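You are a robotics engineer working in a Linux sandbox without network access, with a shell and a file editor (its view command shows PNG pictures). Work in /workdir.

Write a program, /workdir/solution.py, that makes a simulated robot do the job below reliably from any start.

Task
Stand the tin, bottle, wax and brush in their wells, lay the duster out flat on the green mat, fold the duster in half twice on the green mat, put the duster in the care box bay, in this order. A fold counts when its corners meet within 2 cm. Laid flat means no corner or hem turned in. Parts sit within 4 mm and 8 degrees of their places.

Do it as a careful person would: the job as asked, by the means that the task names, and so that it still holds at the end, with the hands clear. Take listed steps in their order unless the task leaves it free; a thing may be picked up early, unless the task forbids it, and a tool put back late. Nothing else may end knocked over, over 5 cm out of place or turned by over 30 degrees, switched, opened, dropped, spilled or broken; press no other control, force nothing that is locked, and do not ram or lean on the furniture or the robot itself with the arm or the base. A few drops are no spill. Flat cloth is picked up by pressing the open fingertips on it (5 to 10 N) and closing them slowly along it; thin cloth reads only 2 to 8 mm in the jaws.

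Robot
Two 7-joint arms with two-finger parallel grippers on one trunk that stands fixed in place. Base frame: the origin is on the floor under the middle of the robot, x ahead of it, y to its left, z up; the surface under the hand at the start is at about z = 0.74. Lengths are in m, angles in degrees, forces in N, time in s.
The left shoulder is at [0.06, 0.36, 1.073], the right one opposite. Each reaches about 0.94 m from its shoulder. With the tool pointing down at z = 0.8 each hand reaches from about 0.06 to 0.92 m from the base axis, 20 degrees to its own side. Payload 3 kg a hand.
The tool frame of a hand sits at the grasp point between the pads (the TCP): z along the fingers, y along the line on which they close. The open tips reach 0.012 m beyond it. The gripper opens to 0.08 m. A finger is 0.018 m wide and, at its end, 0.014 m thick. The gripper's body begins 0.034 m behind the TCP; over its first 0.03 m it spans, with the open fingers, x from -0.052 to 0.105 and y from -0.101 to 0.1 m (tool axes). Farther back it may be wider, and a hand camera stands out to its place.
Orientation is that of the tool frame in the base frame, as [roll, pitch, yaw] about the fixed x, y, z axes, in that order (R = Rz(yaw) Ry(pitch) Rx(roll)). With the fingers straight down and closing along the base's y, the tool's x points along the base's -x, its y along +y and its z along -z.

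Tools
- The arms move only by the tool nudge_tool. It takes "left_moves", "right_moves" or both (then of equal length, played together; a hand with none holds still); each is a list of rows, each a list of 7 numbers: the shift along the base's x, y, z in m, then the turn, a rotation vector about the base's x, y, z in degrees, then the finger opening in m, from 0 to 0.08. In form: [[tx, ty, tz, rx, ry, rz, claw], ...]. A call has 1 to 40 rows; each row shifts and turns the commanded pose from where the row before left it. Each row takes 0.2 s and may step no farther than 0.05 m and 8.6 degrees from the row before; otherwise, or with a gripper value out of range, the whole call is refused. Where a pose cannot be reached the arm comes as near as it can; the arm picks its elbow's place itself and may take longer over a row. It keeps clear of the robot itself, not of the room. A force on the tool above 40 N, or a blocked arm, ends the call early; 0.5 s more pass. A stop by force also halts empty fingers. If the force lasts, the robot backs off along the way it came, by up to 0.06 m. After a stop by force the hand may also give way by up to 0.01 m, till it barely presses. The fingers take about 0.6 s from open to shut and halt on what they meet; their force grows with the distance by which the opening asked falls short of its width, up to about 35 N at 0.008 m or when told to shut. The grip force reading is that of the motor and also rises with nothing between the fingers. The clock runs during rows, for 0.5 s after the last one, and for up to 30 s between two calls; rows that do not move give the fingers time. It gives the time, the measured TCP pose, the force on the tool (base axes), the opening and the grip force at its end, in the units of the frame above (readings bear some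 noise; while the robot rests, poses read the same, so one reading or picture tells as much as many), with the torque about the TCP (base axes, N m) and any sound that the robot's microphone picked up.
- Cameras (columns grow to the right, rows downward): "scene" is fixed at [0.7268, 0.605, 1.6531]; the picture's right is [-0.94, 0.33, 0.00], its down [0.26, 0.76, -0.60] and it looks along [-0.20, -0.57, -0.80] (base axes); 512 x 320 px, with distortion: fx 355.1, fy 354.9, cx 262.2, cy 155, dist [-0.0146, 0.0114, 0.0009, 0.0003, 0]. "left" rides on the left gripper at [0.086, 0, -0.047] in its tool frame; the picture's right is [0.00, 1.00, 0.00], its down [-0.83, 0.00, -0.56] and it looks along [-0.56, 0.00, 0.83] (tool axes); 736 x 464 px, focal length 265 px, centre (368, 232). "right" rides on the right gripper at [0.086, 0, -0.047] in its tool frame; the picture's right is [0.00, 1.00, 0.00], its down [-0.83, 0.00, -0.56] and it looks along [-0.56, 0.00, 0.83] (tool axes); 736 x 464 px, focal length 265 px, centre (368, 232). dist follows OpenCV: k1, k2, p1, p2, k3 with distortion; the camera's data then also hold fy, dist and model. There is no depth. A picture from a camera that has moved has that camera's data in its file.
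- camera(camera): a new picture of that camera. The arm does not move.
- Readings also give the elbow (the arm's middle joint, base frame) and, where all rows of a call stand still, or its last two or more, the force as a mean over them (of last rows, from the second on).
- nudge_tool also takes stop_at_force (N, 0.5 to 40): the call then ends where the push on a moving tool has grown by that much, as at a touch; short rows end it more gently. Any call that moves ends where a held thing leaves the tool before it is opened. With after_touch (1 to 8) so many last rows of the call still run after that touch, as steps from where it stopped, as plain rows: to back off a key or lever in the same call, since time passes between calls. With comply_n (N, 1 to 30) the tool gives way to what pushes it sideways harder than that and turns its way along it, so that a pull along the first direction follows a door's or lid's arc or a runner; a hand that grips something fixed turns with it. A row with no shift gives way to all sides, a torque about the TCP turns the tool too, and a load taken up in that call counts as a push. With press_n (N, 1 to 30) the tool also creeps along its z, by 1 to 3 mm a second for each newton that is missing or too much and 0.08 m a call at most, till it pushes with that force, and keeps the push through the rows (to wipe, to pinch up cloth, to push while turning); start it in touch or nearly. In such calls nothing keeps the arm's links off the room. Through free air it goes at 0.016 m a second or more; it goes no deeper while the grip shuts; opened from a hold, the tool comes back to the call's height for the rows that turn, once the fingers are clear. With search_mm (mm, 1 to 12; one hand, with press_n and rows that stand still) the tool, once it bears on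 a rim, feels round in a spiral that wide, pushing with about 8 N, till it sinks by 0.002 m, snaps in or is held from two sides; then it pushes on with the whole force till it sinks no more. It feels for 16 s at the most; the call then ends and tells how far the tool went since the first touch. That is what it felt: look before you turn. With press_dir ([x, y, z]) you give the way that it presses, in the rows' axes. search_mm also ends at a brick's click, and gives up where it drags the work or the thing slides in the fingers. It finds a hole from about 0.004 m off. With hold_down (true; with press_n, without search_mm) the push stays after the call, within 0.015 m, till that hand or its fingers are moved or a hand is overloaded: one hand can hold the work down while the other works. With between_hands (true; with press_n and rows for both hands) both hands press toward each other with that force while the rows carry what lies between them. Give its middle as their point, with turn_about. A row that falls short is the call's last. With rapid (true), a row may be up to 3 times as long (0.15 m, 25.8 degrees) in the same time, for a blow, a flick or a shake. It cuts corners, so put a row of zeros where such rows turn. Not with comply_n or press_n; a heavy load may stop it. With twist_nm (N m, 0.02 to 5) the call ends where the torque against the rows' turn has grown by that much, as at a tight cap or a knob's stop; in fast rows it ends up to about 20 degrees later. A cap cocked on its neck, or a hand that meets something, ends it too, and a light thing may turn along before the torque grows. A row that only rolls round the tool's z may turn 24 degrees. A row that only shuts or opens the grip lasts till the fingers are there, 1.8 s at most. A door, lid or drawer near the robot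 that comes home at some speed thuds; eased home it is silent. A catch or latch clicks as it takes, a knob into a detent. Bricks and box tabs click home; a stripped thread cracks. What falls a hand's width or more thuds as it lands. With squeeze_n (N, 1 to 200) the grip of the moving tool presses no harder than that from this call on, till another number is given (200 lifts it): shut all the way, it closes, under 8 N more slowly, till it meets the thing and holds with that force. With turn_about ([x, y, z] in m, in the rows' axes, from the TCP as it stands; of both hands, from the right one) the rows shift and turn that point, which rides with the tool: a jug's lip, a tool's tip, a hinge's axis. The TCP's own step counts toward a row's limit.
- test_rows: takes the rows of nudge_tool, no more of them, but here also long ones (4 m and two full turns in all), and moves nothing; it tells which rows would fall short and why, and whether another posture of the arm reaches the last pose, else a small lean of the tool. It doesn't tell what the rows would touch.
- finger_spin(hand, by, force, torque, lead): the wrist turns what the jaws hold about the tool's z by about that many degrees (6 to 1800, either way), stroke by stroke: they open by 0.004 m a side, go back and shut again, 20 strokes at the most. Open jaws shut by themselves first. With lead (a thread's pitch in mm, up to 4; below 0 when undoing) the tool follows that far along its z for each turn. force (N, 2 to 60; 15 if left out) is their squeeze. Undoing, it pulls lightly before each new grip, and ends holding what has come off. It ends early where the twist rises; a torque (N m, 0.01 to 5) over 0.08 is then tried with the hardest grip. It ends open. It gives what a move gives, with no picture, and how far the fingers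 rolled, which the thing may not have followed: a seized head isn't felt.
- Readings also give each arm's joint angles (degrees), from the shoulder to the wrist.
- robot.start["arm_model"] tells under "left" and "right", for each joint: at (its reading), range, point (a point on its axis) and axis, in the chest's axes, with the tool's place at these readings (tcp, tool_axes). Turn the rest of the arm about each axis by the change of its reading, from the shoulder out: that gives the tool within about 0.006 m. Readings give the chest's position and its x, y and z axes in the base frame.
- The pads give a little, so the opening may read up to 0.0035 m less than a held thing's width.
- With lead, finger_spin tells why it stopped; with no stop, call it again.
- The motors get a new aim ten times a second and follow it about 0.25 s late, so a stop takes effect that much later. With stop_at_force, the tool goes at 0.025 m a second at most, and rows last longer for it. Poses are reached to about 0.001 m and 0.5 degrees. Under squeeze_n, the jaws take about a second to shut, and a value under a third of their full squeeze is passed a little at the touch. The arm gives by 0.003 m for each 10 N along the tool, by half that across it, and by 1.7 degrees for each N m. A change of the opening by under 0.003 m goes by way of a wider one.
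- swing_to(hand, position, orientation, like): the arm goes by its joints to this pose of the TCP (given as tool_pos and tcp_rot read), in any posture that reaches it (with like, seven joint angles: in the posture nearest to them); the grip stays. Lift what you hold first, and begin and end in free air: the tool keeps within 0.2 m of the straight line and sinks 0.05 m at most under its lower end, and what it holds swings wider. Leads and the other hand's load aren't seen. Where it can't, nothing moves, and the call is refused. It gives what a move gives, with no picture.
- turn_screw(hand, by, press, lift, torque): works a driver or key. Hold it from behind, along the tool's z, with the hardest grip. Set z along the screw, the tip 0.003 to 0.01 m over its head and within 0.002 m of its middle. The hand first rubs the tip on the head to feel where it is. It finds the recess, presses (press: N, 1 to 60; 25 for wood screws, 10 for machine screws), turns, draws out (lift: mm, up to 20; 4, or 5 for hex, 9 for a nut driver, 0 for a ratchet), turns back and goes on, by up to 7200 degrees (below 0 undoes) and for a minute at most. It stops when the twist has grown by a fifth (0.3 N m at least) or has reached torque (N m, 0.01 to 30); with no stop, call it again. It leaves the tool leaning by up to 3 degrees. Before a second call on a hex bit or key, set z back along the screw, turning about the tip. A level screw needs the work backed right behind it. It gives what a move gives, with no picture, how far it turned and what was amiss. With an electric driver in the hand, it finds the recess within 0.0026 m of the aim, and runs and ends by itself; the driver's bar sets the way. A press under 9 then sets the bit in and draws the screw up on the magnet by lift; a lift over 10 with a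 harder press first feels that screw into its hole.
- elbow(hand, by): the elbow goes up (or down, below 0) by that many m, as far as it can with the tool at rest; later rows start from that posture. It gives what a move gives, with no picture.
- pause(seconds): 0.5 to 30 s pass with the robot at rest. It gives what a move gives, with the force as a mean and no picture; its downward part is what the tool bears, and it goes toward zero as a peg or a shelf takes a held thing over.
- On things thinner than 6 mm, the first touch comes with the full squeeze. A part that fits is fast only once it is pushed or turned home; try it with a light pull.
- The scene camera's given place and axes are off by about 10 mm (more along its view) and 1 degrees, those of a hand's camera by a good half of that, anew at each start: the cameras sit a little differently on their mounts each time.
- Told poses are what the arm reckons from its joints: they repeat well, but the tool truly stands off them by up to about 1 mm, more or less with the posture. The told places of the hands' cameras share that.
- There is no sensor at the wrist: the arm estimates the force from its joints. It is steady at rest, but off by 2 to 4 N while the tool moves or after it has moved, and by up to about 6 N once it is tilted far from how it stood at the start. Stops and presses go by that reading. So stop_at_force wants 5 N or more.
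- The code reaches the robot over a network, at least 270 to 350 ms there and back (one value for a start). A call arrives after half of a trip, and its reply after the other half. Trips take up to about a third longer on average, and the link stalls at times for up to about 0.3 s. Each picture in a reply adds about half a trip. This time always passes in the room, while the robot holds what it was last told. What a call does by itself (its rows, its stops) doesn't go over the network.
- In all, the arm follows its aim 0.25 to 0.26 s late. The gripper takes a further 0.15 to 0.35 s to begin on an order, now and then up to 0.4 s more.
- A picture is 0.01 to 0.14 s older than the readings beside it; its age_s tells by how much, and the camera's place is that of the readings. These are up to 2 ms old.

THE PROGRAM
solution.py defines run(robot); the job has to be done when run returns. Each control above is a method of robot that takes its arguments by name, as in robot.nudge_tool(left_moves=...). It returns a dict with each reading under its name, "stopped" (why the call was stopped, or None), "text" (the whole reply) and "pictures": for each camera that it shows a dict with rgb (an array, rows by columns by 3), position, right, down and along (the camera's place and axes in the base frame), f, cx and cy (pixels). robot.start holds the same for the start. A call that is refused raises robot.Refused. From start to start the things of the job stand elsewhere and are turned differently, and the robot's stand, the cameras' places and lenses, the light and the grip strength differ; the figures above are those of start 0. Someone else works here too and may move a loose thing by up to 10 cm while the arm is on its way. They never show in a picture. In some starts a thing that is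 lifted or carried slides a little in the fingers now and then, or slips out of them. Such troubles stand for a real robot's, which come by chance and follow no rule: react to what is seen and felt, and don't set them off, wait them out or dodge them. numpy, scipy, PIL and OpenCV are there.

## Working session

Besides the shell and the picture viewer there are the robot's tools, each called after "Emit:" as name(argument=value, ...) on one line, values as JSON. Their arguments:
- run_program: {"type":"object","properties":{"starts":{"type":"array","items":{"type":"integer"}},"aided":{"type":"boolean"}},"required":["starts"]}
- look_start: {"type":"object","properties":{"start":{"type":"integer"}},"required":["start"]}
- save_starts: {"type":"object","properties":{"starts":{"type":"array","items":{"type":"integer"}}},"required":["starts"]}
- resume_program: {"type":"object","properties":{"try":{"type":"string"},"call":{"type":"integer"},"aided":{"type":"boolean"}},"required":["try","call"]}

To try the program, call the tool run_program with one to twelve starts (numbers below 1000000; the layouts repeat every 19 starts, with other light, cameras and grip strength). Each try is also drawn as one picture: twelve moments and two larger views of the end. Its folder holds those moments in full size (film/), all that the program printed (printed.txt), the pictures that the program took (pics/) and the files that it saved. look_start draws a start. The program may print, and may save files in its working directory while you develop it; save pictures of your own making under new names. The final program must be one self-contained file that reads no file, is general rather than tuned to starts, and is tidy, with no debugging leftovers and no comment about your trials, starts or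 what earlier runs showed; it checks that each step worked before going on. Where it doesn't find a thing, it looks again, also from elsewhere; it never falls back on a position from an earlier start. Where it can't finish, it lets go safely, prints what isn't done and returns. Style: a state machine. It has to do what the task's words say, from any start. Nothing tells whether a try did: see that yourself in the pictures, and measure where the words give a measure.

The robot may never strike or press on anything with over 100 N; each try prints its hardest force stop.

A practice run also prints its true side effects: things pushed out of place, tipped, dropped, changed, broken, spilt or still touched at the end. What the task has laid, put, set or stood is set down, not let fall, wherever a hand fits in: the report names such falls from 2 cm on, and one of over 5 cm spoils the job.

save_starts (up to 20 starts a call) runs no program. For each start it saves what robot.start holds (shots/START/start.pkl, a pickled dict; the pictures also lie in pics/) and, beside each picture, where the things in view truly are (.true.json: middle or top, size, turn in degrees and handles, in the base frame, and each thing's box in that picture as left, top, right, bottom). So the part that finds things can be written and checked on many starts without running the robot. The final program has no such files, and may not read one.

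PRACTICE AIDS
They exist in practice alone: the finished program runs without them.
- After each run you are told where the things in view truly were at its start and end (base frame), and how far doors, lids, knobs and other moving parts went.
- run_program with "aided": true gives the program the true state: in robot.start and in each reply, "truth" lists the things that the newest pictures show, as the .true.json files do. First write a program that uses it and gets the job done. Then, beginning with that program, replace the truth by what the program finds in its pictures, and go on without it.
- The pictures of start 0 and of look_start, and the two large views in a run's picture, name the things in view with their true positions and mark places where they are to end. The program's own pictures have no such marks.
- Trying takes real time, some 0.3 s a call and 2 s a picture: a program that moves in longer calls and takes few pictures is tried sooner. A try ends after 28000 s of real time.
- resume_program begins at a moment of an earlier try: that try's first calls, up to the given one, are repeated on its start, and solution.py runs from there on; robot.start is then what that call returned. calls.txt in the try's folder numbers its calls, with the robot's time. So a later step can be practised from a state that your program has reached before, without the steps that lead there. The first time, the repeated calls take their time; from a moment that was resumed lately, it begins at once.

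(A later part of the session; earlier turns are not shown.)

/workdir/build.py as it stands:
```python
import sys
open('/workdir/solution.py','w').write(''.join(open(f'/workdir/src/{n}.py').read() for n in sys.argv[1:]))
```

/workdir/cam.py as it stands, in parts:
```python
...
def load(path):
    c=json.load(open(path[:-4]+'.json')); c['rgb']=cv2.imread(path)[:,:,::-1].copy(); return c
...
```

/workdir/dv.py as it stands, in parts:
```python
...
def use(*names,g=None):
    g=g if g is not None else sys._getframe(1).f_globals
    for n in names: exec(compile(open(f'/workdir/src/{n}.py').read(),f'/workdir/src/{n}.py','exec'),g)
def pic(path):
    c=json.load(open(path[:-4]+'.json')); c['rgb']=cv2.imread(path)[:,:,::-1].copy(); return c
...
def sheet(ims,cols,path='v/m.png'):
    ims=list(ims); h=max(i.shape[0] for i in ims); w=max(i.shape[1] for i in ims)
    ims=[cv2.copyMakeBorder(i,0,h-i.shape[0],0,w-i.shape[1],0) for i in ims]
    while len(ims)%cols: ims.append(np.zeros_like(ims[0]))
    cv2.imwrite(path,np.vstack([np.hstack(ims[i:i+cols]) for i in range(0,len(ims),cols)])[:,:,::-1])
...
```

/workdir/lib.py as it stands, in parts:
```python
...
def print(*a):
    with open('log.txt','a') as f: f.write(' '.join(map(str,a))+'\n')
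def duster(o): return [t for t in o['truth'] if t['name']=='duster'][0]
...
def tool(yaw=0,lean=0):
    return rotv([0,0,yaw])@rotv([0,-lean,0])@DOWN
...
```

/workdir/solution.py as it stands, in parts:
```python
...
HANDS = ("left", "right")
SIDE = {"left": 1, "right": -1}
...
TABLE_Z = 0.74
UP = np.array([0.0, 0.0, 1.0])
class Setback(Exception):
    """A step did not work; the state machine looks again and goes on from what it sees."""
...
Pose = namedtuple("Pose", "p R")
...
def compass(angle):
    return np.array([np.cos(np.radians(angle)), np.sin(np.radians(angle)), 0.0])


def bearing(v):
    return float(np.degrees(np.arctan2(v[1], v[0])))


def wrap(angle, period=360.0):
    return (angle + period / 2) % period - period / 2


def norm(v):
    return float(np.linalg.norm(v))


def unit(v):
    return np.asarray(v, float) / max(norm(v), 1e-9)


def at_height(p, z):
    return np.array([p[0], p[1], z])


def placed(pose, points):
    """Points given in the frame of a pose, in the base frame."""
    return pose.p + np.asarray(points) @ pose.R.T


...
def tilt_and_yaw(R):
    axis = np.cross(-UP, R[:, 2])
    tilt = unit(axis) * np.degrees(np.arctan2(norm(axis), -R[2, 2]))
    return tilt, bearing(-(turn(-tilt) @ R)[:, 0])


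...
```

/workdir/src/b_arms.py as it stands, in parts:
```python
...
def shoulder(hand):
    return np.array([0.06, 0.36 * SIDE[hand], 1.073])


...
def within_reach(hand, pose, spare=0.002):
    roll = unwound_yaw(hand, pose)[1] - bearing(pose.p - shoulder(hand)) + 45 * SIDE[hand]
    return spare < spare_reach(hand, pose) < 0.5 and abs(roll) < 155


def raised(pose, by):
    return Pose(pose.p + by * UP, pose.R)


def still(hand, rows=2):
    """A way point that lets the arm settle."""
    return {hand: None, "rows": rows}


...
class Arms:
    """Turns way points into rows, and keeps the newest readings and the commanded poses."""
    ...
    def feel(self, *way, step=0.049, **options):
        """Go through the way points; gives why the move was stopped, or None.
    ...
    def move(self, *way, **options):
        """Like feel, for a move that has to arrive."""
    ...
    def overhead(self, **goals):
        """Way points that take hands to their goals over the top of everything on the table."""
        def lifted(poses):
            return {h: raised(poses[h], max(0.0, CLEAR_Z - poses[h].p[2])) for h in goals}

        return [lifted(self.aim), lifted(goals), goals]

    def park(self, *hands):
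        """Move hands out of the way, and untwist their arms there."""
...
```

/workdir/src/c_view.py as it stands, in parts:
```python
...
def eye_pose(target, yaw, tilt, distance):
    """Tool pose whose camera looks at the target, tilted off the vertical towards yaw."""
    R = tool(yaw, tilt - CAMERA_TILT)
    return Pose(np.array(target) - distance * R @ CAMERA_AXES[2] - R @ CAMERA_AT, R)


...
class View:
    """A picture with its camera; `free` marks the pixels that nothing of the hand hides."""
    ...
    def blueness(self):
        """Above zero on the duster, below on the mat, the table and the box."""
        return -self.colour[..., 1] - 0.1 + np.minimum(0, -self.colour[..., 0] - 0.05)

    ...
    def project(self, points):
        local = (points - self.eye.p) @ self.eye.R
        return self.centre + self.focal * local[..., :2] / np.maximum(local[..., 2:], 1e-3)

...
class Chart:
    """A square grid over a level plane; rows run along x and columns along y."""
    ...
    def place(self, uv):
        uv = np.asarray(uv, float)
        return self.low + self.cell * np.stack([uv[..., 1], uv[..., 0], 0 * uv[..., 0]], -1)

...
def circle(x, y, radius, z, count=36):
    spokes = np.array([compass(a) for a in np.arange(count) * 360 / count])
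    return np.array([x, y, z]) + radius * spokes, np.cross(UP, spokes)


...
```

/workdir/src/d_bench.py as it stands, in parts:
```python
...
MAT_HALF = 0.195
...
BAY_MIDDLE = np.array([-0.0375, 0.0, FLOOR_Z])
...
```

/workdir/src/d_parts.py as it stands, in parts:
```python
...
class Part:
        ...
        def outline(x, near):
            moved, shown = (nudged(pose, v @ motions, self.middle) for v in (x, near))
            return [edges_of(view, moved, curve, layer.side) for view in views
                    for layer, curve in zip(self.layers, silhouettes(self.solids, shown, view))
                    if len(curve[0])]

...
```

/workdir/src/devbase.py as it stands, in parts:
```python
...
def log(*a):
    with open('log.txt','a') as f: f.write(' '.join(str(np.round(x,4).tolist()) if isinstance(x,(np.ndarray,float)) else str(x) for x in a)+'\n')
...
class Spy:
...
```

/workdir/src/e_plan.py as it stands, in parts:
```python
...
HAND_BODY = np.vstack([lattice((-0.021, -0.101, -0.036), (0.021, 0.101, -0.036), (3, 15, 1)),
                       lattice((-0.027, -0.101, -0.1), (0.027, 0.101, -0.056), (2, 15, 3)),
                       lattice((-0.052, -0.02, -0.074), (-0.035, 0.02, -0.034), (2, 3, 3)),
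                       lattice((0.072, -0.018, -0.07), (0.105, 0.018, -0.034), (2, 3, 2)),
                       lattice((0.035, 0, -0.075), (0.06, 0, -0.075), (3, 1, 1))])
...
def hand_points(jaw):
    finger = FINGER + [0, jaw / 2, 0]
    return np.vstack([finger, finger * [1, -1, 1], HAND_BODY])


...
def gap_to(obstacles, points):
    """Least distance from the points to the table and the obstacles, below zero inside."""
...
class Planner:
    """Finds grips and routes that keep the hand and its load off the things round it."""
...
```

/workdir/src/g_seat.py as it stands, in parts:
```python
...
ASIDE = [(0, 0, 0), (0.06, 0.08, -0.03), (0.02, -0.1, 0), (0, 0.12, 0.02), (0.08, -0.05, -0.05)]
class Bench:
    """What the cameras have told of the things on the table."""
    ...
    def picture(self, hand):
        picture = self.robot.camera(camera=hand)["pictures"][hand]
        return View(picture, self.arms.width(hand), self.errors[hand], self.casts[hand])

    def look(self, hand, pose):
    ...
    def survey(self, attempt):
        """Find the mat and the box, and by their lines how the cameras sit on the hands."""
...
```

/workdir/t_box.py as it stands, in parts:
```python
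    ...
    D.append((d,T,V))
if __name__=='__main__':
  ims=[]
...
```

View /workdir/v/m.png

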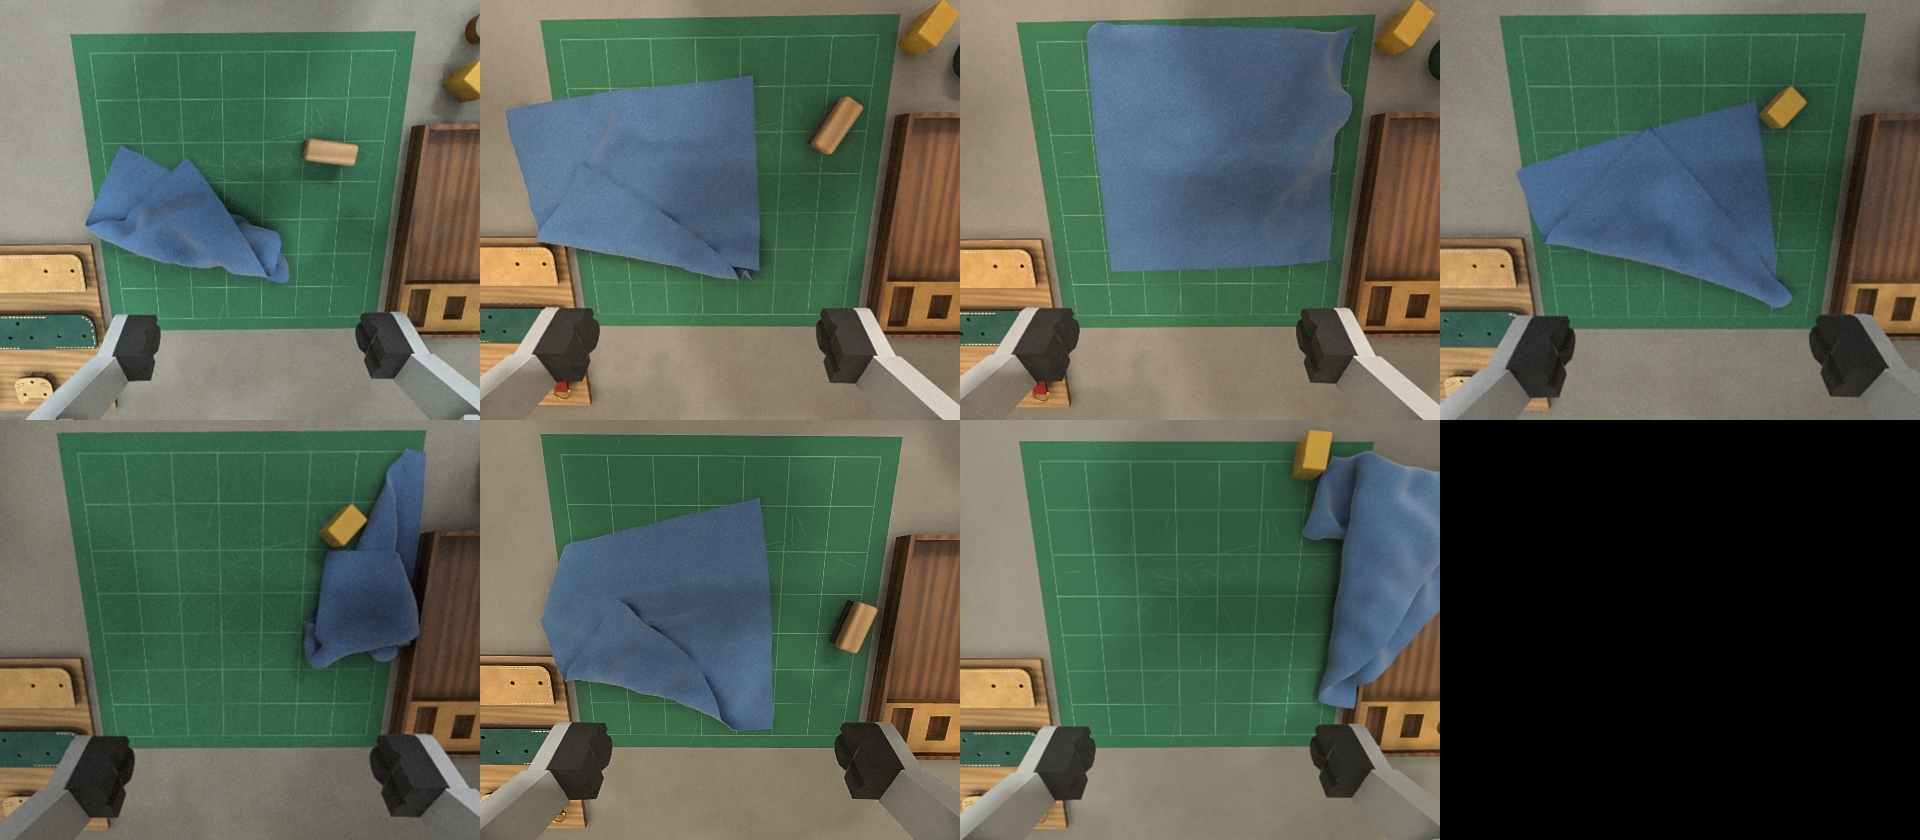

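```bash
cd /workdir && cat > src/f_outline.py <<'EOF'


# ------------------------------------------------------------------ the duster's outline

SQUARE = 0.298
# `arms` point from the corner along its two edges, `runs` tell how far these go on straight.
Corner = namedtuple("Corner", "p angle arms runs blunt")


def left_of(v):
    return np.cross(UP, v)


class Outline:
    """The edge of the duster as a camera sees it on the table: points, anticlockwise."""

    GAP = 0.0015

    def __init__(self, view, middle, half=0.42, height=0.003):
        chart = Chart(at_height(middle, TABLE_Z + height), half, 0.001)
        blue, seen = chart.draw(view, view.blueness())
        contours = cv2.findContours(np.uint8((blue > 0) & seen), cv2.RETR_EXTERNAL,
                                    cv2.CHAIN_APPROX_NONE)[0]
        contour = max(contours, key=cv2.contourArea, default=None)
        self.area = 0 if contour is None else cv2.contourArea(contour) * chart.cell ** 2
        if self.area < 0.0004:
            raise Setback("the duster is not in sight")
        pixels = contour[::-1 if cv2.contourArea(contour, True) > 0 else 1, 0]
        cut = ~ndimage.binary_erosion(seen, iterations=3)[pixels[:, 1], pixels[:, 0]]
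        ring = ndimage.gaussian_filter1d(chart.place(pixels), 1.2, axis=0, mode="wrap")
        length = np.r_[0, np.cumsum(np.linalg.norm(np.diff(ring, axis=0), axis=1))]
        at = np.arange(0, length[-1], self.GAP)
        self.points = np.stack([np.interp(at, length, c) for c in ring.T], 1)
        self.true = np.interp(at, length, cut) == 0
        self.whole = self.true.all()
        moments = cv2.moments(contour)
        self.middle = chart.place(np.array([moments["m10"], moments["m01"]]) / moments["m00"])

    def corners(self):
        """The places where the edge turns outwards by more than 50 degrees, in their order."""
        ahead, behind = (np.roll(self.points, k, 0) - self.points for k in (-14, 14))
        angles = np.degrees(np.arctan2(np.cross(ahead, behind)[:, 2], (ahead * behind).sum(1))) % 360
        angles = angles + 1e-6 * np.arange(len(angles))
        tips = (angles == ndimage.minimum_filter1d(angles, 25, mode="wrap")) & (angles < 130)
        return [self._corner(k) for k in np.nonzero(tips & self.true)[0]]

    def _corner(self, k):
        tip, lines = self.points[k], []
        for way in (1, -1):
            arm = self.points[(k + way * np.arange(5, 215)) % len(self.points)]
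            for end in range(12, len(arm)):
                if abs((arm[:end] - arm[0]) @ left_of(unit(arm[end] - arm[0]))).max() > 0.0035:
                    break
            start = arm[:min(40, max(12, end - 5))]
            along = np.linalg.svd(start - start.mean(0), full_matrices=False)[2][0]
            along *= np.sign(along @ (arm[11] - arm[0]))
            lines.append((start.mean(0), along, norm(arm[end] - tip)))
        (a, u, _), (b, v, _) = lines
        angle = (bearing(v) - bearing(u)) % 360
        p = a + u * ((b - a) @ left_of(v)) / (u @ left_of(v)) if 60 < angle < 120 else tip
        return Corner(p, angle, (u, v), (lines[0][2], lines[1][2]), norm(p - tip))

    def frame(self):
        """The corners of the least rectangle round the duster, anticlockwise from near left."""
        ring = cv2.boxPoints(cv2.minAreaRect(np.float32(self.points[:, :2])))
        ring = np.c_[ring, np.full(4, self.points[0, 2])]
        return ring[np.argsort([(bearing(p - ring.mean(0)) - 90) % 360 for p in ring])]

    def shift_to(self, other, spot):
        """How far the edge near a spot has to move to lie on that of another outline."""
        near = self.points[np.linalg.norm((self.points - spot)[:, :2], axis=1) < 0.045]
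        edge, shift = other.points[other.true], np.zeros(3)
        if len(near) == 0 or len(edge) == 0:
            return shift, np.inf
        tree = cKDTree(edge)
        for _ in range(12):
            distance, nearest = tree.query(near + shift)
            shift = shift + np.mean(edge[nearest] - near - shift, 0)
        return at_height(shift, 0), np.median(distance)


def is_square(corner, slack=12):
    return abs(corner.angle - 90) < slack and min(corner.runs) > 0.035 and corner.blunt < 0.008
EOF
cat > src/h_cloth.py <<'EOF'


# ------------------------------------------------------------------ handling the duster

PINCH_JAW = 0.04
IN_FROM_HEM, IN_FROM_CORNER = 0.012, 0.016
LAY_Z = 0.772


class Cloth:
    """Pinches the duster up, lays it out, folds it and takes it to the bay."""

    def __init__(self, bench):
        self.bench, self.arms = bench, bench.arms
        self.outline = None
        self.last_held = None
        self.areas = []

    def on_mat(self, x, y, z=TABLE_Z):
        """A point given from the middle of the mat, along its edges as seen from the robot."""
        return at_height(placed(self.bench.mat, (x, y, 0)), z)

    def obstacles(self):
        return Planner(self.bench.box, self.bench.parts, None).obstacles(None)

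    def look(self):
        """Take the duster's outline from straight above."""
        spot = self.on_mat(-0.1, 0)
        for aside in ASIDE:
            view = self.bench.look("right", eye_pose(spot + aside, 180, 0, 0.42))
            try:
                self.outline = Outline(view, spot)
            except Setback:
                continue
            log('outline', self.outline.area / SQUARE ** 2, self.outline.whole, [(np.round(c.p[:2], 3).tolist(), round(c.angle), np.round(c.runs, 2).tolist(), round(c.blunt * 1000)) for c in self.outline.corners()]); log_cloth(self.bench.robot)  # DEV
            if self.outline.whole:
                return self.outline
            spot = at_height(self.outline.middle - [0.09, 0, 0], TABLE_Z)
        raise Setback("the duster is not wholly in sight")

    def reaching(self, hand, p, yaw):
        """The pose with the least lean at which the hand gets to a point, or None."""
        heading, obstacles = bearing(p - shoulder(hand)), self.obstacles()
        for lean, swerve in itertools.product(range(0, 61, 3), (0, 15, -15, 30, -30)):
            pose = Pose(p, tool(yaw, lean, heading + swerve))
            if within_reach(hand, pose, 0.005) and gap_to(obstacles, placed(pose, HAND_BODY)) > 0.008:
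                return pose
        return None

    def can_pinch(self, hand, pose):
        pose = Pose(at_height(pose.p, TABLE_Z + 0.016), pose.R)
        return (within_reach(hand, pose, 0.005)
                and gap_to(self.obstacles(), placed(pose, hand_points(PINCH_JAW))) > 0.002)

    def pinch(self, spots, layers=1):
        """Press open fingertips on the hem and close them slowly, after a last look at it."""
        arms = self.arms
        arms.park(*[h for h in HANDS if h not in spots])
        above = {h: Pose(at_height(spot.p, 0.83), spot.R) for h, spot in spots.items()}
        arms.move(*arms.overhead(**above), *[still(h) for h in spots])
        for hand, spot in spots.items():
            close = Outline(self.bench.picture(hand), spot.p, 0.1)
            shift, misfit = self.outline.shift_to(close, spot.p)
            log('shift', hand, shift * 1000, misfit * 1000)  # DEV
            if norm(shift) > 0.025 or misfit > 0.006:
                raise Setback("the duster is not where it was")
            above[hand] = Pose(above[hand].p + shift, spot.R)
        arms.move({**above, **{h + "_jaw": PINCH_JAW for h in spots}},
                  {h: at_height(above[h].p, TABLE_Z + 0.0145 + 0.0015 * layers) for h in spots},
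                  step=0.02)
        jaws = np.arange(PINCH_JAW - 0.006, -0.006, -0.006)
        arms.move({**dict.fromkeys(spots), "rows": 4},
                  *[{h + "_jaw": jaw for h in spots} for jaw in jaws], press_n=7)
        log('pinched', [arms.width(h) for h in spots]); log_cloth(self.bench.robot)  # DEV
        if min(arms.width(h) for h in spots) < 0.0008:
            raise Setback("the fingers took up no cloth")

    def carry(self, way, step=0.035):
        """Go through way points that map hands to a point and a yaw, leaning as needed."""
        poses = []
        for point in way:
            poses.append({h: self.reaching(h, *point[h]) for h in point})
            if any(pose is None for pose in poses[-1].values()):
                raise Setback("the way for the duster is out of reach")
        self.arms.move(*poses, step=step)

    def let_go(self, hands):
        arms = self.arms
        arms.move({**{h + "_jaw": 0.03 for h in hands}, "rows": 4})
        arms.move({h: raised(arms.aim[h], 0.08) for h in hands}, step=0.025)

    # ---------------------------------------------------------- laying out

    def edge_spot(self, hand, p, outward, prefer):
        """The pinch whose jaws close across an edge at p, with its yaw nearest to the one given."""
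        yaw = prefer + wrap(bearing(outward) + 90 - prefer, 180)
        return Pose(p - IN_FROM_HEM * outward, tool(yaw))

    def drag_by_corner(self):
        """Hang the duster from a corner and draw it out along the front of the mat."""
        choices = []
        for corner in self.outline.corners():
            worth = is_square(corner) * (0.1 + min(*corner.runs, 0.1)) - abs(corner.angle - 90) / 1000
            worth += norm(corner.p - (self.outline.middle if self.last_held is None else self.last_held))
            u, v = corner.arms
            if is_square(corner, 25):
                places = [(corner.p + IN_FROM_CORNER * u, -left_of(u)), (corner.p + IN_FROM_CORNER * v, left_of(v))]
            else:
                outward = -compass(bearing(u) + corner.angle / 2)
                places = [(corner.p - 0.004 * outward, outward)]
            for p, outward in places:
                spot = self.edge_spot("right", p, outward, 45)
                if self.can_pinch("right", spot):
                    choices.append((worth, spot, bearing(unit(u + v)) - tilt_and_yaw(spot.R)[1]))
        if not choices:
            raise Setback("no corner of the duster is within reach")
        _, spot, inward = max(choices, key=lambda choice: choice[0])
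        self.pinch({"right": spot}, 2)
        yaw = tilt_and_yaw(spot.R)[1]
        laid = 45 + wrap(90 - inward - 45, 180)
        start, end = self.on_mat(-0.14, 0.26, 1.18), self.on_mat(-0.08, -0.22, LAY_Z)
        self.carry([{"right": (at_height(spot.p, 0.9), yaw)},
                    {"right": (at_height((spot.p + start) / 2, 1.19), laid)},
                    {"right": (start, laid)}], step=0.045)
        self.carry([{"right": (start + s * (end - start), laid)} for s in np.linspace(0, 1, 6)[1:]])
        self.let_go(["right"])
        self.last_held = end

    def hem_holds(self):
        """Pinches at the two ends of a long stretch of hem that starts at a square corner."""
        for corner in filter(is_square, self.outline.corners()):
            for arm, run, side in zip(corner.arms, corner.runs, (1, -1)):
                if run > 0.22:
                    far = self.outline.points[np.argmin(np.linalg.norm(
                        self.outline.points - corner.p - min(run, SQUARE) * arm, axis=1))]
                    along = unit(at_height(far - corner.p, 0))
                    ends = sorted([corner.p + IN_FROM_CORNER * along, far - IN_FROM_CORNER * along],
                                  key=lambda p: -p[1])
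                    yield run, {h: self.edge_spot(h, p, -side * left_of(along), -90 * SIDE[h])
                                for h, p in zip(HANDS, ends)}

    def kite_holds(self):
        """Pinches at a corner, and on the hem a little way from the corner opposite to it."""
        points = self.outline.points
        for corner in filter(is_square, self.outline.corners()):
            tip = points[np.argmax(np.linalg.norm(points - corner.p, axis=1))]
            if norm(tip - corner.p) > 0.385 and tip[1] < corner.p[1]:
                for arm, run, side in zip(corner.arms, corner.runs, (1, -1)):
                    hem = corner.p + np.clip(run - 0.03, 0.06, 0.15) * arm
                    near = points[np.linalg.norm(points - tip, axis=1) < 0.03]
                    axis = unit(at_height(hem - tip, 0))
                    across = left_of(axis) * (np.ptp(near @ left_of(axis)) / 2 + (near @ left_of(axis)).min() - tip @ left_of(axis))
                    if run > 0.07:
                        yield run, {"left": self.edge_spot("left", hem, -side * left_of(arm), -90),
                                    "right": Pose(tip + 0.02 * axis + across, tool(bearing(axis)))}

    def best_hold(self, holds):
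        usable = [(worth, spots) for worth, spots in holds
                  if all(self.can_pinch(h, spot) for h, spot in spots.items())
                  and abs(wrap(bearing(spots["left"].p - spots["right"].p) - 90)) < 60]
        return max(usable, key=lambda hold: hold[0])[1] if usable else None

    def lay_by_two(self, spots, is_hem):
        """Hang the duster between both hands and lay it down, moving away from the robot."""
        arms = self.arms
        self.pinch(spots, 1 if is_hem else 2)
        left, right = (arms.pose(h).p for h in HANDS)
        span = norm(left - right) - 0.003
        skew = 0.0 if is_hem else np.degrees(np.arccos(min(1, (SQUARE - 0.025) / span)))
        depth = (SQUARE - 0.03) * np.cos(np.radians(skew))
        ahead = bearing(self.bench.mat.R[:, 0]) + skew

        def pair(middle, z, heading):
            return {h: (at_height(middle + SIDE[h] * span / 2 * compass(heading + 90), z),
                        heading - 90 * SIDE[h]) for h in HANDS}

        for inset in np.arange(0.045, 0, -0.005):
            near = inset - MAT_HALF
            end = self.on_mat(near + SQUARE - 0.03 - span / 2 * np.sin(np.radians(skew)),
                              MAT_HALF - max(inset, 0.012) - SQUARE / 2)
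            last = self.reaching("left", *pair(end, LAY_Z, ahead)["left"])
            if last is not None and last.R[2, 2] < -0.98:
                break
        start, top = end - (depth + 0.06) * compass(ahead), TABLE_Z + depth + 0.035
        middle, heading = (left + right) / 2, bearing(left - right) - 90
        rise = [pair(middle, 0.82, heading)]
        rise[0] = {h: (rise[0][h][0], tilt_and_yaw(spots[h].R)[1]) for h in HANDS}
        rise += [pair(middle + s * (start - middle), min(top + 0.02, 0.85 + 0.45 * s), heading + s * (ahead - heading))
                 for s in np.linspace(0, 1, 6)[1:]]
        self.carry(rise, step=0.04)
        dev_pic(self.bench.robot, 'scene')  # DEV
        self.carry([pair(start + s * (end - start), top + s * (LAY_Z - top), ahead)
                    for s in np.linspace(0, 1, 8)[1:]], step=0.03)
        log('laid at', [(h, arms.pose(h).p, norm(tilt_and_yaw(arms.pose(h).R)[0])) for h in HANDS])  # DEV
        self.let_go(HANDS)
        self.last_held = end

    def is_flat(self):
        corners = [c for c in self.outline.corners() if is_square(c) and c.blunt < 0.005]
        return len(corners) == 4 and self.outline.area > 0.955 * SQUARE ** 2

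    def spread(self):
        """One step towards a flat duster."""
        hem, kite = self.best_hold(self.hem_holds()), self.best_hold(self.kite_holds())
        stuck = len(self.areas) >= 2 and self.outline.area < min(self.areas[-2] + 0.004, 0.8 * SQUARE ** 2)
        if (hem or kite) and not stuck:
            log('ACT', 'hem' if hem else 'kite')  # DEV
            self.areas.append(self.outline.area)
            self.lay_by_two(hem or kite, hem is not None)
        else:
            log('ACT corner')  # DEV
            self.areas = []
            self.drag_by_corner()

    # ---------------------------------------------------------- folding

    def fold_over(self, spots, ends, layers):
        """Pinch an edge, and take it over in a low arch to where it is to lie."""
        self.pinch(spots, layers)
        starts = {h: self.arms.pose(h).p for h in spots}
        way = []
        for s in np.linspace(0, 1, 9)[1:]:
            z = TABLE_Z + 0.015 + s * (LAY_Z - TABLE_Z - 0.015) + 0.085 * np.sin(np.pi * s)
            along = (s + (1 - np.cos(np.pi * s)) / 2) / 2
            way.append({h: (at_height(starts[h] + along * (ends[h] - starts[h]), z),
                            tilt_and_yaw(spots[h].R)[1]) for h in spots})
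        self.carry(way, step=0.025)
        log('folded at', [(h, self.arms.pose(h).p, norm(tilt_and_yaw(self.arms.pose(h).R)[0])) for h in spots])  # DEV
        self.let_go(list(spots))

    def fold_away(self):
        corners = sorted(filter(is_square, self.outline.corners()),
                         key=lambda c: (bearing(c.p - self.outline.middle) - 90) % 360)
        near_left, near_right, far_right, far_left = (c.p for c in corners)
        near, far = unit(near_left - near_right), unit(far_left - far_right)
        spots = {h: self.edge_spot(h, p - SIDE[h] * IN_FROM_CORNER * near, left_of(near), -90 * SIDE[h])
                 for h, p in zip(HANDS, (near_left, near_right))}
        ends = {h: p - SIDE[h] * IN_FROM_CORNER * far + 0.03 * left_of(far)
                for h, p in zip(HANDS, (far_left, far_right))}
        self.fold_over(spots, ends, 1)

    def fold_across(self):
        near_left, near_right, far_right, far_left = self.outline.frame()
        right, left = (near_right + far_right) / 2, (near_left + far_left) / 2
        outward = unit(right - left)
        self.fold_over({"right": self.edge_spot("right", right, outward, 0)}, {"right": left + 0.03 * outward}, 2)

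    def stow(self):
        near_left, near_right, far_right, far_left = self.outline.frame()
        right, left = (near_right + far_right) / 2, (near_left + far_left) / 2
        outward, width = unit(left - right), norm(left - right)
        for hand in HANDS:
            spot = self.edge_spot(hand, left, outward, 0)
            if self.can_pinch(hand, spot):
                break
        else:
            raise Setback("the folded duster is out of reach")
        self.pinch({hand: spot}, 4)
        bay, yaw = placed(self.bench.box, BAY_MIDDLE), bearing(self.bench.box.R[:, 0])
        along = compass(yaw + 90)
        self.carry([{hand: (at_height(spot.p - 0.03 * outward, 0.85), yaw)},
                    {hand: (at_height(spot.p - 0.03 * outward, 0.92), yaw)},
                    {hand: (at_height(bay - 0.1 * along, 0.92), yaw)},
                    {hand: (at_height(bay - 0.085 * along, 0.885), yaw)},
                    {hand: (at_height(bay + (width / 2 - 0.025) * along, LAY_Z + 0.01), yaw)}], step=0.025)
        self.let_go([hand])
EOF
cat >> src/devbase.py <<'EOF'
def log_cloth(robot):
    d=robot.truth.get('duster')
    if d: log('   TRUE',d['lies_open'],d['own_corners'],'top',d['top_z'])
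def dev_pic(robot,c): robot.camera(camera=c)
EOF
cat > src/exp4.py <<'EOF'


def run(robot):
    robot=Spy(robot); A=Arms(robot); B=Bench(robot,A); B.survey(0); fails=0
    B.parts={}
    C=Cloth(B); acts=0
    while fails<3 and acts<6:
        try:
            C.look()
            if C.is_flat():
                log('ACT fold1'); C.fold_away(); C.look(); log('ACT fold2'); C.fold_across(); C.look(); log('ACT stow'); C.stow(); C.look(); break
            acts+=1; C.spread()
        except Setback as e:
            fails+=1; log('SETBACK',e); print('SETBACK',e)
            for h in HANDS:
                if A.jaw[h]<0.01:
                    if A.width(h)>0.0008: A.feel({h:at_height(B.mat.p+[-0.1,0.1*SIDE[h]+0.05,0],0.78)})
                    A.feel({h+'_jaw':0.04},still(h))
                if A.aim[h].p[2]<0.85: A.feel({h:raised(A.aim[h],0.07)})
    else: C.look()
EOF
python3 build.py a_head b_arms c_view d_bench d_parts e_plan f_outline devbase g_seat h_cloth exp4 && python3 -c "import solution"
cat > t_out.py <<'EOF'
from dv import *
use('a_head','b_arms','c_view','d_bench','d_parts','e_plan','f_outline')
def draw(v,o):
    im=v.image.astype(np.uint8).copy()
    for u in v.project(o.points[::2]): cv2.circle(im,tuple(np.round(u).astype(int)),0,(255,255,0),-1)
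    for c in o.corners():
        col=(255,0,0) if is_square(c) else (255,255,255); u=tuple(np.round(v.project(c.p)).astype(int))
        for a,r in zip(c.arms,c.runs):
            if is_square(c): cv2.line(im,u,tuple(np.round(v.project(c.p+a*r)).astype(int)),col,1,cv2.LINE_AA)
        cv2.circle(im,u,4,col,1); cv2.putText(im,f'{c.angle:.0f}/{c.blunt*1e3:.0f}',(u[0]+5,u[1]),0,0.4,col,1,cv2.LINE_AA)
    cv2.putText(im,f'{o.area/SQUARE**2:.2f}',(150,50),0,0.6,(255,255,0),1,cv2.LINE_AA); return im
if __name__=='__main__':
    fs=['007_start12/043','007_start13/044','007_start13/063','007_start18/043','007_start4/043','009_start0/009','010_start14/006','010_start10/006']
    ims=[]
    for f in fs:
        d,k=f.split('/'); v=View(pic(f'runs/{d}/pics/{k}_right.png'),0.08); o=Outline(v,v.eye.p); ims.append(draw(v,o)[20:400,130:610])
        if k=='063': print([ (c.p.round(3),c.runs) for c in o.corners()],o.frame())
    sheet(ims,4)
EOF
python3 t_out.py; python3 - <<'EOF'
import json
for i in range(19):
    T={t['name']:t for t in json.load(open(f'/workdir/shots/{i}/pics/000_scene.true.json'))['things']}; print(i,T['green mat']['top'][:2],end='; ')
EOF
```

```text
[(array([ 0.382, -0.302,  0.743]), (0.2652360191156963, 0.2813355006480386)), (array([ 0.679, -0.299,  0.743]), (0.28036965135064806, 0.28351397703057335)), (array([ 0.666, -0.003,  0.743]), (0.13890304205537757, 0.20582917150863428)), (array([0.467, 0.008, 0.743]), (0.032827877540373425, 0.04739879298326255)), (array([ 0.39 , -0.01 ,  0.743]), (0.05117696260958966, 0.057082094029334396))] [[ 0.38589668  0.00310332  0.743     ]
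 [ 0.38103727 -0.3025274   0.743     ]
 [ 0.67899179 -0.30726475  0.743     ]
 [ 0.68385124 -0.00163403  0.743     ]]
0 [0.678, -0.08]; 1 [0.628, -0.13]; 2 [0.578, -0.23]; 3 [0.628, -0.23]; 4 [0.578, -0.08]; 5 [0.678, -0.13]; 6 [0.528, -0.13]; 7 [0.678, -0.23]; 8 [0.578, -0.18]; 9 [0.678, -0.28]; 10 [0.728, -0.28]; 11 [0.678, -0.18]; 12 [0.628, -0.13]; 13 [0.578, -0.18]; 14 [0.728, -0.13]; 15 [0.678, -0.18]; 16 [0.678, -0.23]; 17 [0.678, -0.13]; 18 [0.528, -0.18]; 
```

View /workdir/v/m.png

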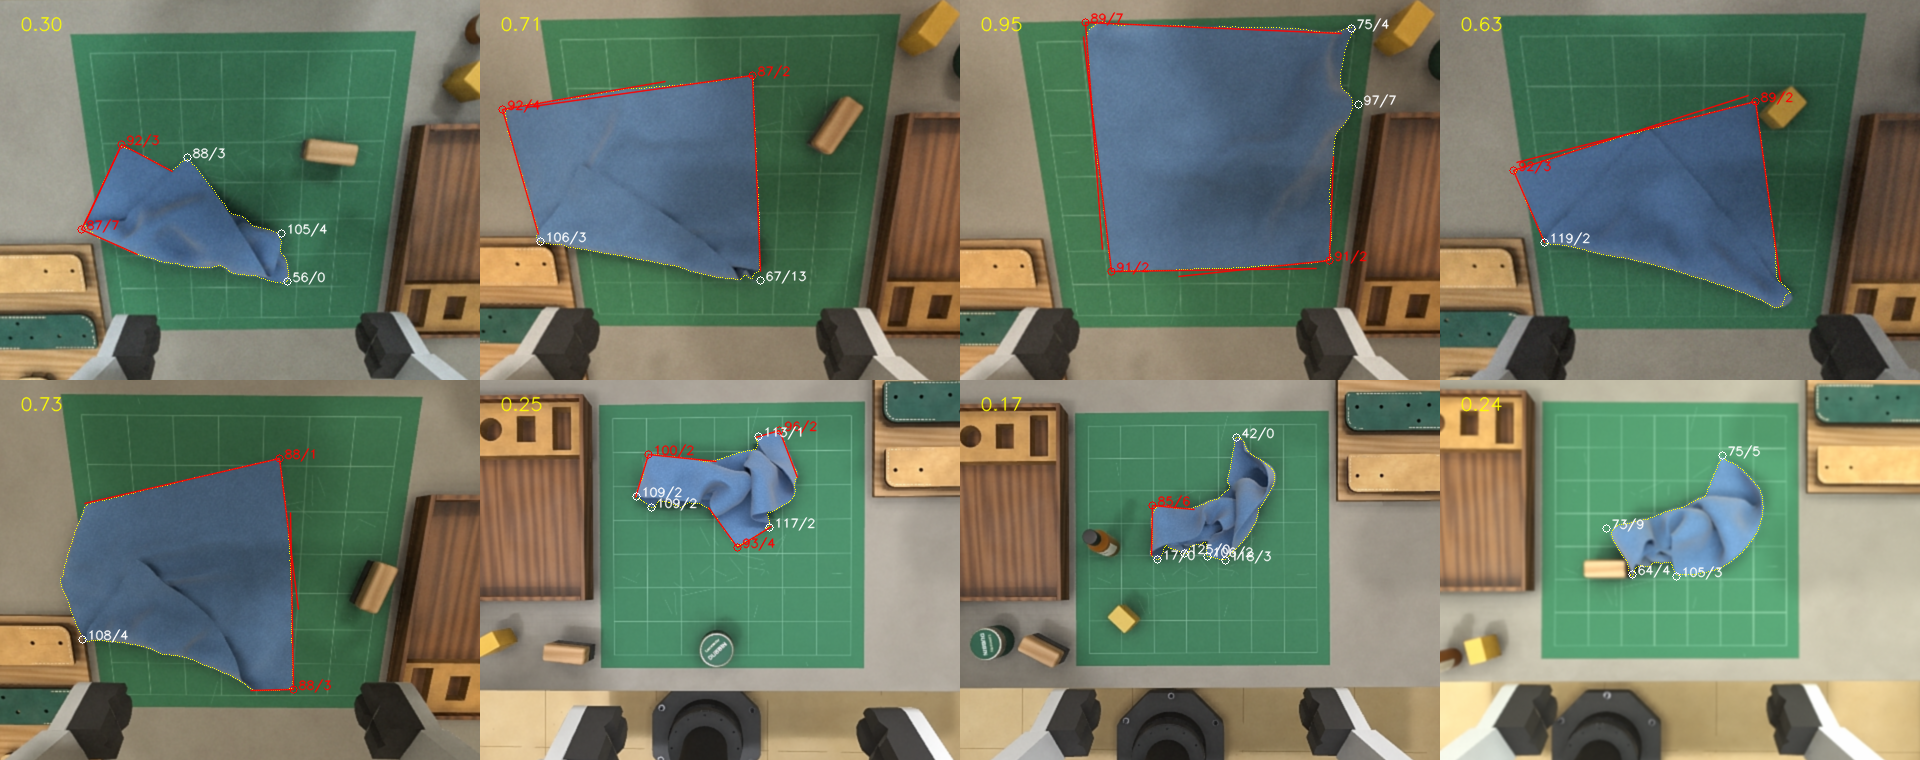

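```bash
cd /workdir && python3 - <<'EOF'
p='/workdir/src/f_outline.py'; s=open(p).read()
s=s.replace('''                if abs((arm[:end] - arm[0]) @ left_of(unit(arm[end] - arm[0]))).max() > 0.0035:
                    break
''','''                chord = arm[end] - arm[0]
                if abs((arm[:end] - arm[0]) @ left_of(unit(chord))).max() > 0.003 + 0.015 * norm(chord):
                    break
''')
open(p,'w').write(s)
p='/workdir/src/g_seat.py'; s=open(p).read()
s=s.replace('''        picture = self.robot.camera(camera=hand)["pictures"][hand]
''','''        picture = self.robot.camera(camera=hand)["pictures"][hand]
        pickle.dump((self.errors, self.casts, self.mat and tuple(self.mat), self.box and tuple(self.box)), open('cal.dev', 'wb'))  # DEV
''')
open(p,'w').write(s)
EOF
python3 build.py a_head b_arms c_view d_bench d_parts e_plan f_outline devbase g_seat h_cloth exp4 && python3 -c "import solution"
```

```text
(no output)
```

Emit:
run_program(starts=[3,7,8,9], aided=true)

```text
start 3: the program ran to its end; ended at 247 s after 77 calls; force stops 0; side effects: none; picture: runs/011_start3/film.png
truly, at the start (base frame, m): dubbin tin middle [0.465, 0.283, 0.754], turned -109.0 degrees; oil bottle middle [0.442, 0.139, 0.779], turned 144.0 degrees; wax block middle [0.477, 0.006, 0.757], turned 159.0 degrees; horsehair brush middle [0.498, -0.071, 0.757], turned -122.0 degrees; duster middle [0.62, -0.273, 0.759], its own corners [[0.615, -0.166, 0.741], [0.624, -0.263, 0.741], [0.706, -0.378, 0.741], [0.566, -0.225, 0.741]], 20% lying open; green mat top [0.628, -0.23, 0.74], turned -90.0 degrees; care box bay top [0.641, 0.095, 0.746], turned -90.0 degrees; wooden care box middle [0.678, 0.095, 0.753], turned -90.0 degrees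; order box lid flap middle [0.648, 0.438, 0.741], turned to 0.0 degrees (shut 90.0, open 0.0); pocket panel middle [0.718, -0.545, 0.759], turned -90.0 degrees; order box lid middle [0.648, 0.541, 0.741], turned to 0.0 degrees (shut 90.0, open 0.0); order box right lid wing middle [0.539, 0.538, 0.741], turned to 0.0 degrees (shut 90.0, open 0.0); flap panel middle [0.808, -0.545, 0.759], turned -90.0 degrees; order box left lid wing middle [0.757, 0.538, 0.741], turned to 0.0 degrees (shut 90.0, open 0.0); ring tab middle [0.913, -0.467, 0.759], turned -90.0 degrees
truly, at the end (base frame, m): dubbin tin middle [0.465, 0.283, 0.754], turned -109.0 degrees; oil bottle middle [0.442, 0.139, 0.779], turned 144.0 degrees; wax block middle [0.477, 0.006, 0.757], turned 159.0 degrees; horsehair brush middle [0.498, -0.071, 0.757], turned -122.0 degrees; duster middle [0.614, -0.247, 0.743], its own corners [[0.743, -0.094, 0.743], [0.747, -0.318, 0.764], [0.505, -0.418, 0.741], [0.449, -0.127, 0.743]], 86% lying open; green mat top [0.628, -0.23, 0.74], turned -90.0 degrees; care box bay top [0.641, 0.095, 0.746], turned -90.0 degrees; order box right lid wing middle [0.539, 0.538, 0.741], turned to 0.0 degrees (shut 90.0, open 0.0); order box right back ear middle [0.53, 0.65, 0.741], turned to 0.0 degrees (shut 90.0, open 0.0); order box right side middle [0.53, 0.761, 0.741], turned to 0.0 degrees (shut 90.0, open 0.0); order box lid middle [0.648, 0.541, 0.741], turned to 0.0 degrees (shut 90.0, open 0.0); order box back wall middle [0.648, 0.649, 0.741], turned to -0.0 degrees (shut 90.0, open 0.0); order box lid flap middle [0.648, 0.438, 0.741], turned to 0.0 degrees (shut 90.0, open 0.0); order box middle [0.648, 0.761, 0.741], turned 180.0 degrees
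truly, parts that move: order box lid flap turns from 90 (shut) to 0 (open) degrees: 0 at the start, 0 to 0 on the way, 0 at the end; order box lid turns from 90 (shut) to 0 (open) degrees: 0 at the start, 0 to 0 on the way, 0 at the end; order box right lid wing turns from 90 (shut) to 0 (open) degrees: 0 at the start, 0 to 0 on the way, 0 at the end; order box left lid wing turns from 90 (shut) to 0 (open) degrees: 0 at the start, 0 to 0 on the way, 0 at the end; order box right back ear turns from 90 (shut) to 0 (open) degrees: 0 at the start, 0 to 0 on the way, 0 at the end; order box right side turns from 90 (shut) to 0 (open) degrees: 0 at the start, 0 to 0 on the way, 0 at the end; order box back wall turns from 90 (shut) to 0 (open) degrees: -0 at the start, -0 to -0 on the way, -0 at the end; order box right front ear turns from 90 (shut) to 0 (open) degrees: -0 at the start, -0 to -0 on the way, -0 at the end
SETBACK the fingers took up no cloth

start 7: the program ran to its end; ended at 94 s after 37 calls; force stops 0; side effects: none; picture: runs/011_start7/film.png
truly, at the start (base frame, m): dubbin tin middle [0.538, 0.155, 0.754], turned -83.0 degrees; oil bottle middle [0.626, 0.274, 0.779], turned -161.0 degrees; wax block middle [0.545, 0.091, 0.757], turned -13.0 degrees; horsehair brush middle [0.506, 0.237, 0.757], turned 115.0 degrees; duster middle [0.71, -0.206, 0.761], its own corners [[0.635, -0.095, 0.744], [0.692, -0.233, 0.741], [0.85, -0.225, 0.741], [0.631, -0.231, 0.754]], 22% lying open; green mat top [0.678, -0.23, 0.74], turned -90.0 degrees; care box bay top [0.691, 0.095, 0.746], turned -90.0 degrees; wooden care box middle [0.728, 0.095, 0.753], turned -90.0 degrees; order box lid flap middle [0.698, 0.437, 0.741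], turned to 0.0 degrees (shut 90.0, open 0.0); order box right lid wing middle [0.589, 0.538, 0.741], turned to 0.0 degrees (shut 90.0, open 0.0); order box lid middle [0.698, 0.541, 0.741], turned to 0.0 degrees (shut 90.0, open 0.0); pocket panel middle [0.768, -0.545, 0.759], turned -90.0 degrees; order box left lid wing middle [0.807, 0.537, 0.741], turned to 0.0 degrees (shut 90.0, open 0.0)
truly, at the end (base frame, m): dubbin tin middle [0.538, 0.155, 0.754], turned -83.0 degrees; oil bottle middle [0.626, 0.274, 0.779], turned -161.0 degrees; wax block middle [0.545, 0.091, 0.757], turned -13.0 degrees; horsehair brush middle [0.506, 0.237, 0.757], turned 115.0 degrees; duster middle [0.718, -0.205, 0.757], its own corners [[0.633, -0.102, 0.75], [0.694, -0.232, 0.741], [0.859, -0.233, 0.741], [0.64, -0.236, 0.757]], 23% lying open; green mat top [0.678, -0.23, 0.74], turned -90.0 degrees; care box bay top [0.691, 0.095, 0.746], turned -90.0 degrees; order box right back ear middle [0.58, 0.65, 0.741], turned to 0.0 degrees (shut 90.0, open 0.0); order box right lid wing middle [0.589, 0.538, 0.741], turned to 0.0 degrees (shut 90.0, open 0.0); order box right side middle [0.58, 0.761, 0.741], turned to 0.0 degrees (shut 90.0, open 0.0); order box lid middle [0.698, 0.541, 0.741], turned to 0.0 degrees (shut 90.0, open 0.0); order box back wall middle [0.698, 0.649, 0.741], turned to -0.0 degrees (shut 90.0, open 0.0); order box lid flap middle [0.698, 0.437, 0.741], turned to 0.0 degrees (shut 90.0, open 0.0); order box right front ear middle [0.58, 0.873, 0.741], turned to -0.0 degrees (shut 90.0, open 0.0); order box middle [0.698, 0.761, 0.741], turned 180.0 degrees
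truly, parts that move: order box lid flap turns from 90 (shut) to 0 (open) degrees: 0 at the start, 0 to 0 on the way, 0 at the end; order box right lid wing turns from 90 (shut) to 0 (open) degrees: 0 at the start, 0 to 0 on the way, 0 at the end; order box lid turns from 90 (shut) to 0 (open) degrees: 0 at the start, 0 to 0 on the way, 0 at the end; order box left lid wing turns from 90 (shut) to 0 (open) degrees: 0 at the start, 0 to 0 on the way, 0 at the end; order box right back ear turns from 90 (shut) to 0 (open) degrees: 0 at the start, 0 to 0 on the way, 0 at the end; order box right side turns from 90 (shut) to 0 (open) degrees: 0 at the start, 0 to 0 on the way, 0 at the end; order box back wall turns from 90 (shut) to 0 (open) degrees: -0 at the start, -0 to -0 on the way, -0 at the end; order box right front ear turns from 90 (shut) to 0 (open) degrees: -0 at the start, -0 to -0 on the way, -0 at the end
SETBACK the fingers took up no cloth
SETBACK the fingers took up no cloth
SETBACK the fingers took up no cloth

start 8: the program ran to its end; ended at 190 s after 56 calls; force stops 0; side effects: none; picture: runs/011_start8/film.png
truly, at the start (base frame, m): dubbin tin middle [0.371, 0.16, 0.754], turned -75.0 degrees; oil bottle middle [0.418, 0.233, 0.779], turned -56.0 degrees; wax block middle [0.428, 0.323, 0.757], turned 18.0 degrees; horsehair brush middle [0.427, 0.025, 0.757], turned 47.0 degrees; duster middle [0.543, -0.191, 0.764], its own corners [[0.525, -0.079, 0.741], [0.509, -0.202, 0.741], [0.632, -0.244, 0.743], [0.49, -0.17, 0.755]], 17% lying open; green mat top [0.578, -0.18, 0.74], turned -90.0 degrees; care box bay top [0.591, 0.145, 0.746], turned -90.0 degrees; wooden care box middle [0.628, 0.145, 0.753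], turned -90.0 degrees; order box lid flap middle [0.598, 0.487, 0.741], turned to 0.0 degrees (shut 90.0, open 0.0); order box right lid wing middle [0.489, 0.588, 0.741], turned to 0.0 degrees (shut 90.0, open 0.0); order box lid middle [0.598, 0.591, 0.741], turned to 0.0 degrees (shut 90.0, open 0.0); order box left lid wing middle [0.707, 0.588, 0.741], turned to 0.0 degrees (shut 90.0, open 0.0)
truly, at the end (base frame, m): dubbin tin middle [0.371, 0.16, 0.754], turned -75.0 degrees; oil bottle middle [0.418, 0.233, 0.779], turned -56.0 degrees; wax block middle [0.428, 0.323, 0.757], turned 18.0 degrees; horsehair brush middle [0.427, 0.025, 0.757], turned 47.0 degrees; duster middle [0.469, -0.227, 0.747], its own corners [[0.487, -0.417, 0.762], [0.435, -0.15, 0.752], [0.444, -0.036, 0.745], [0.358, -0.212, 0.743]], 47% lying open; green mat top [0.578, -0.18, 0.74], turned -90.0 degrees; care box bay top [0.591, 0.145, 0.746], turned -90.0 degrees; order box right lid wing middle [0.489, 0.588, 0.741], turned to 0.0 degrees (shut 90.0, open 0.0); order box lid middle [0.598, 0.591, 0.741], turned to 0.0 degrees (shut 90.0, open 0.0); order box lid flap middle [0.598, 0.487, 0.741], turned to 0.0 degrees (shut 90.0, open 0.0); order box left lid wing middle [0.707, 0.588, 0.741], turned to 0.0 degrees (shut 90.0, open 0.0)
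truly, parts that move: order box lid flap turns from 90 (shut) to 0 (open) degrees: 0 at the start, 0 to 0 on the way, 0 at the end; order box right lid wing turns from 90 (shut) to 0 (open) degrees: 0 at the start, 0 to 0 on the way, 0 at the end; order box lid turns from 90 (shut) to 0 (open) degrees: 0 at the start, 0 to 0 on the way, 0 at the end; order box left lid wing turns from 90 (shut) to 0 (open) degrees: 0 at the start, 0 to 0 on the way, 0 at the end; order box back wall turns from 90 (shut) to 0 (open) degrees: -0 at the start, -0 to -0 on the way, -0 at the end; order box left back ear turns from 90 (shut) to 0 (open) degrees: 0 at the start, 0 to 0 on the way, 0 at the end
SETBACK the left arm fell short
SETBACK the left arm fell short
SETBACK the left arm fell short

start 9: the program ran to its end; ended at 251 s after 80 calls; force stops 0; side effects: none; picture: runs/011_start9/film.png
truly, at the start (base frame, m): dubbin tin middle [0.49, 0.147, 0.754], turned -65.0 degrees; oil bottle middle [0.472, 0.238, 0.779], turned -149.0 degrees; wax block middle [0.578, 0.203, 0.757], turned 14.0 degrees; horsehair brush middle [0.536, -0.051, 0.757], turned -78.0 degrees; duster middle [0.676, -0.336, 0.756], its own corners [[0.683, -0.201, 0.745], [0.684, -0.308, 0.741], [0.772, -0.44, 0.741], [0.565, -0.34, 0.741]], 33% lying open; green mat top [0.678, -0.28, 0.74], turned -90.0 degrees; care box bay top [0.691, 0.045, 0.746], turned -90.0 degrees; order box lid flap middle [0.698, 0.387, 0.741], turned to 0.0 degrees (shut 90.0, open 0.0); wooden care box middle [0.728, 0.045, 0.753], turned -90.0 degrees; order box right lid wing middle [0.589, 0.488, 0.741], turned to 0.0 degrees (shut 90.0, open 0.0); order box lid middle [0.698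, 0.491, 0.741], turned to 0.0 degrees (shut 90.0, open 0.0)
truly, at the end (base frame, m): dubbin tin middle [0.49, 0.147, 0.754], turned -65.0 degrees; oil bottle middle [0.472, 0.238, 0.779], turned -149.0 degrees; wax block middle [0.578, 0.203, 0.757], turned 14.0 degrees; horsehair brush middle [0.536, -0.051, 0.757], turned -78.0 degrees; duster middle [0.688, 0.026, 0.756], its own corners [[0.796, -0.007, 0.769], [0.744, -0.067, 0.769], [0.74, 0.144, 0.752], [0.747, 0.143, 0.757]], 36% lying open; green mat top [0.678, -0.28, 0.74], turned -90.0 degrees; care box bay top [0.691, 0.045, 0.746], turned -90.0 degrees; wooden care box middle [0.728, 0.045, 0.753], turned -90.0 degrees; order box right back ear middle [0.58, 0.6, 0.741], turned to 0.0 degrees (shut 90.0, open 0.0); order box right lid wing middle [0.589, 0.488, 0.741], turned to 0.0 degrees (shut 90.0, open 0.0); order box right side middle [0.58, 0.711, 0.741], turned to 0.0 degrees (shut 90.0, open 0.0); order box back wall middle [0.698, 0.599, 0.741], turned to -0.0 degrees (shut 90.0, open 0.0); order box right front ear middle [0.58, 0.823, 0.741], turned to -0.0 degrees (shut 90.0, open 0.0); order box lid middle [0.698, 0.491, 0.741], turned to 0.0 degrees (shut 90.0, open 0.0); order box lid flap middle [0.698, 0.387, 0.741], turned to 0.0 degrees (shut 90.0, open 0.0); order box middle [0.698, 0.711, 0.741], turned 180.0 degrees
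truly, parts that move: order box lid flap turns from 90 (shut) to 0 (open) degrees: 0 at the start, 0 to 0 on the way, 0 at the end; order box right lid wing turns from 90 (shut) to 0 (open) degrees: 0 at the start, 0 to 0 on the way, 0 at the end; order box lid turns from 90 (shut) to 0 (open) degrees: 0 at the start, 0 to 0 on the way, 0 at the end; order box right back ear turns from 90 (shut) to 0 (open) degrees: 0 at the start, 0 to 0 on the way, 0 at the end; order box right side turns from 90 (shut) to 0 (open) degrees: 0 at the start, 0 to 0 on the way, 0 at the end; order box back wall turns from 90 (shut) to 0 (open) degrees: -0 at the start, -0 to -0 on the way, -0 at the end; order box right front ear turns from 90 (shut) to 0 (open) degrees: -0 at the start, -0 to -0 on the way, -0 at the end; order box left lid wing turns from 90 (shut) to 0 (open) degrees: 0 at the start, 0 to 0 on the way, 0 at the end
```

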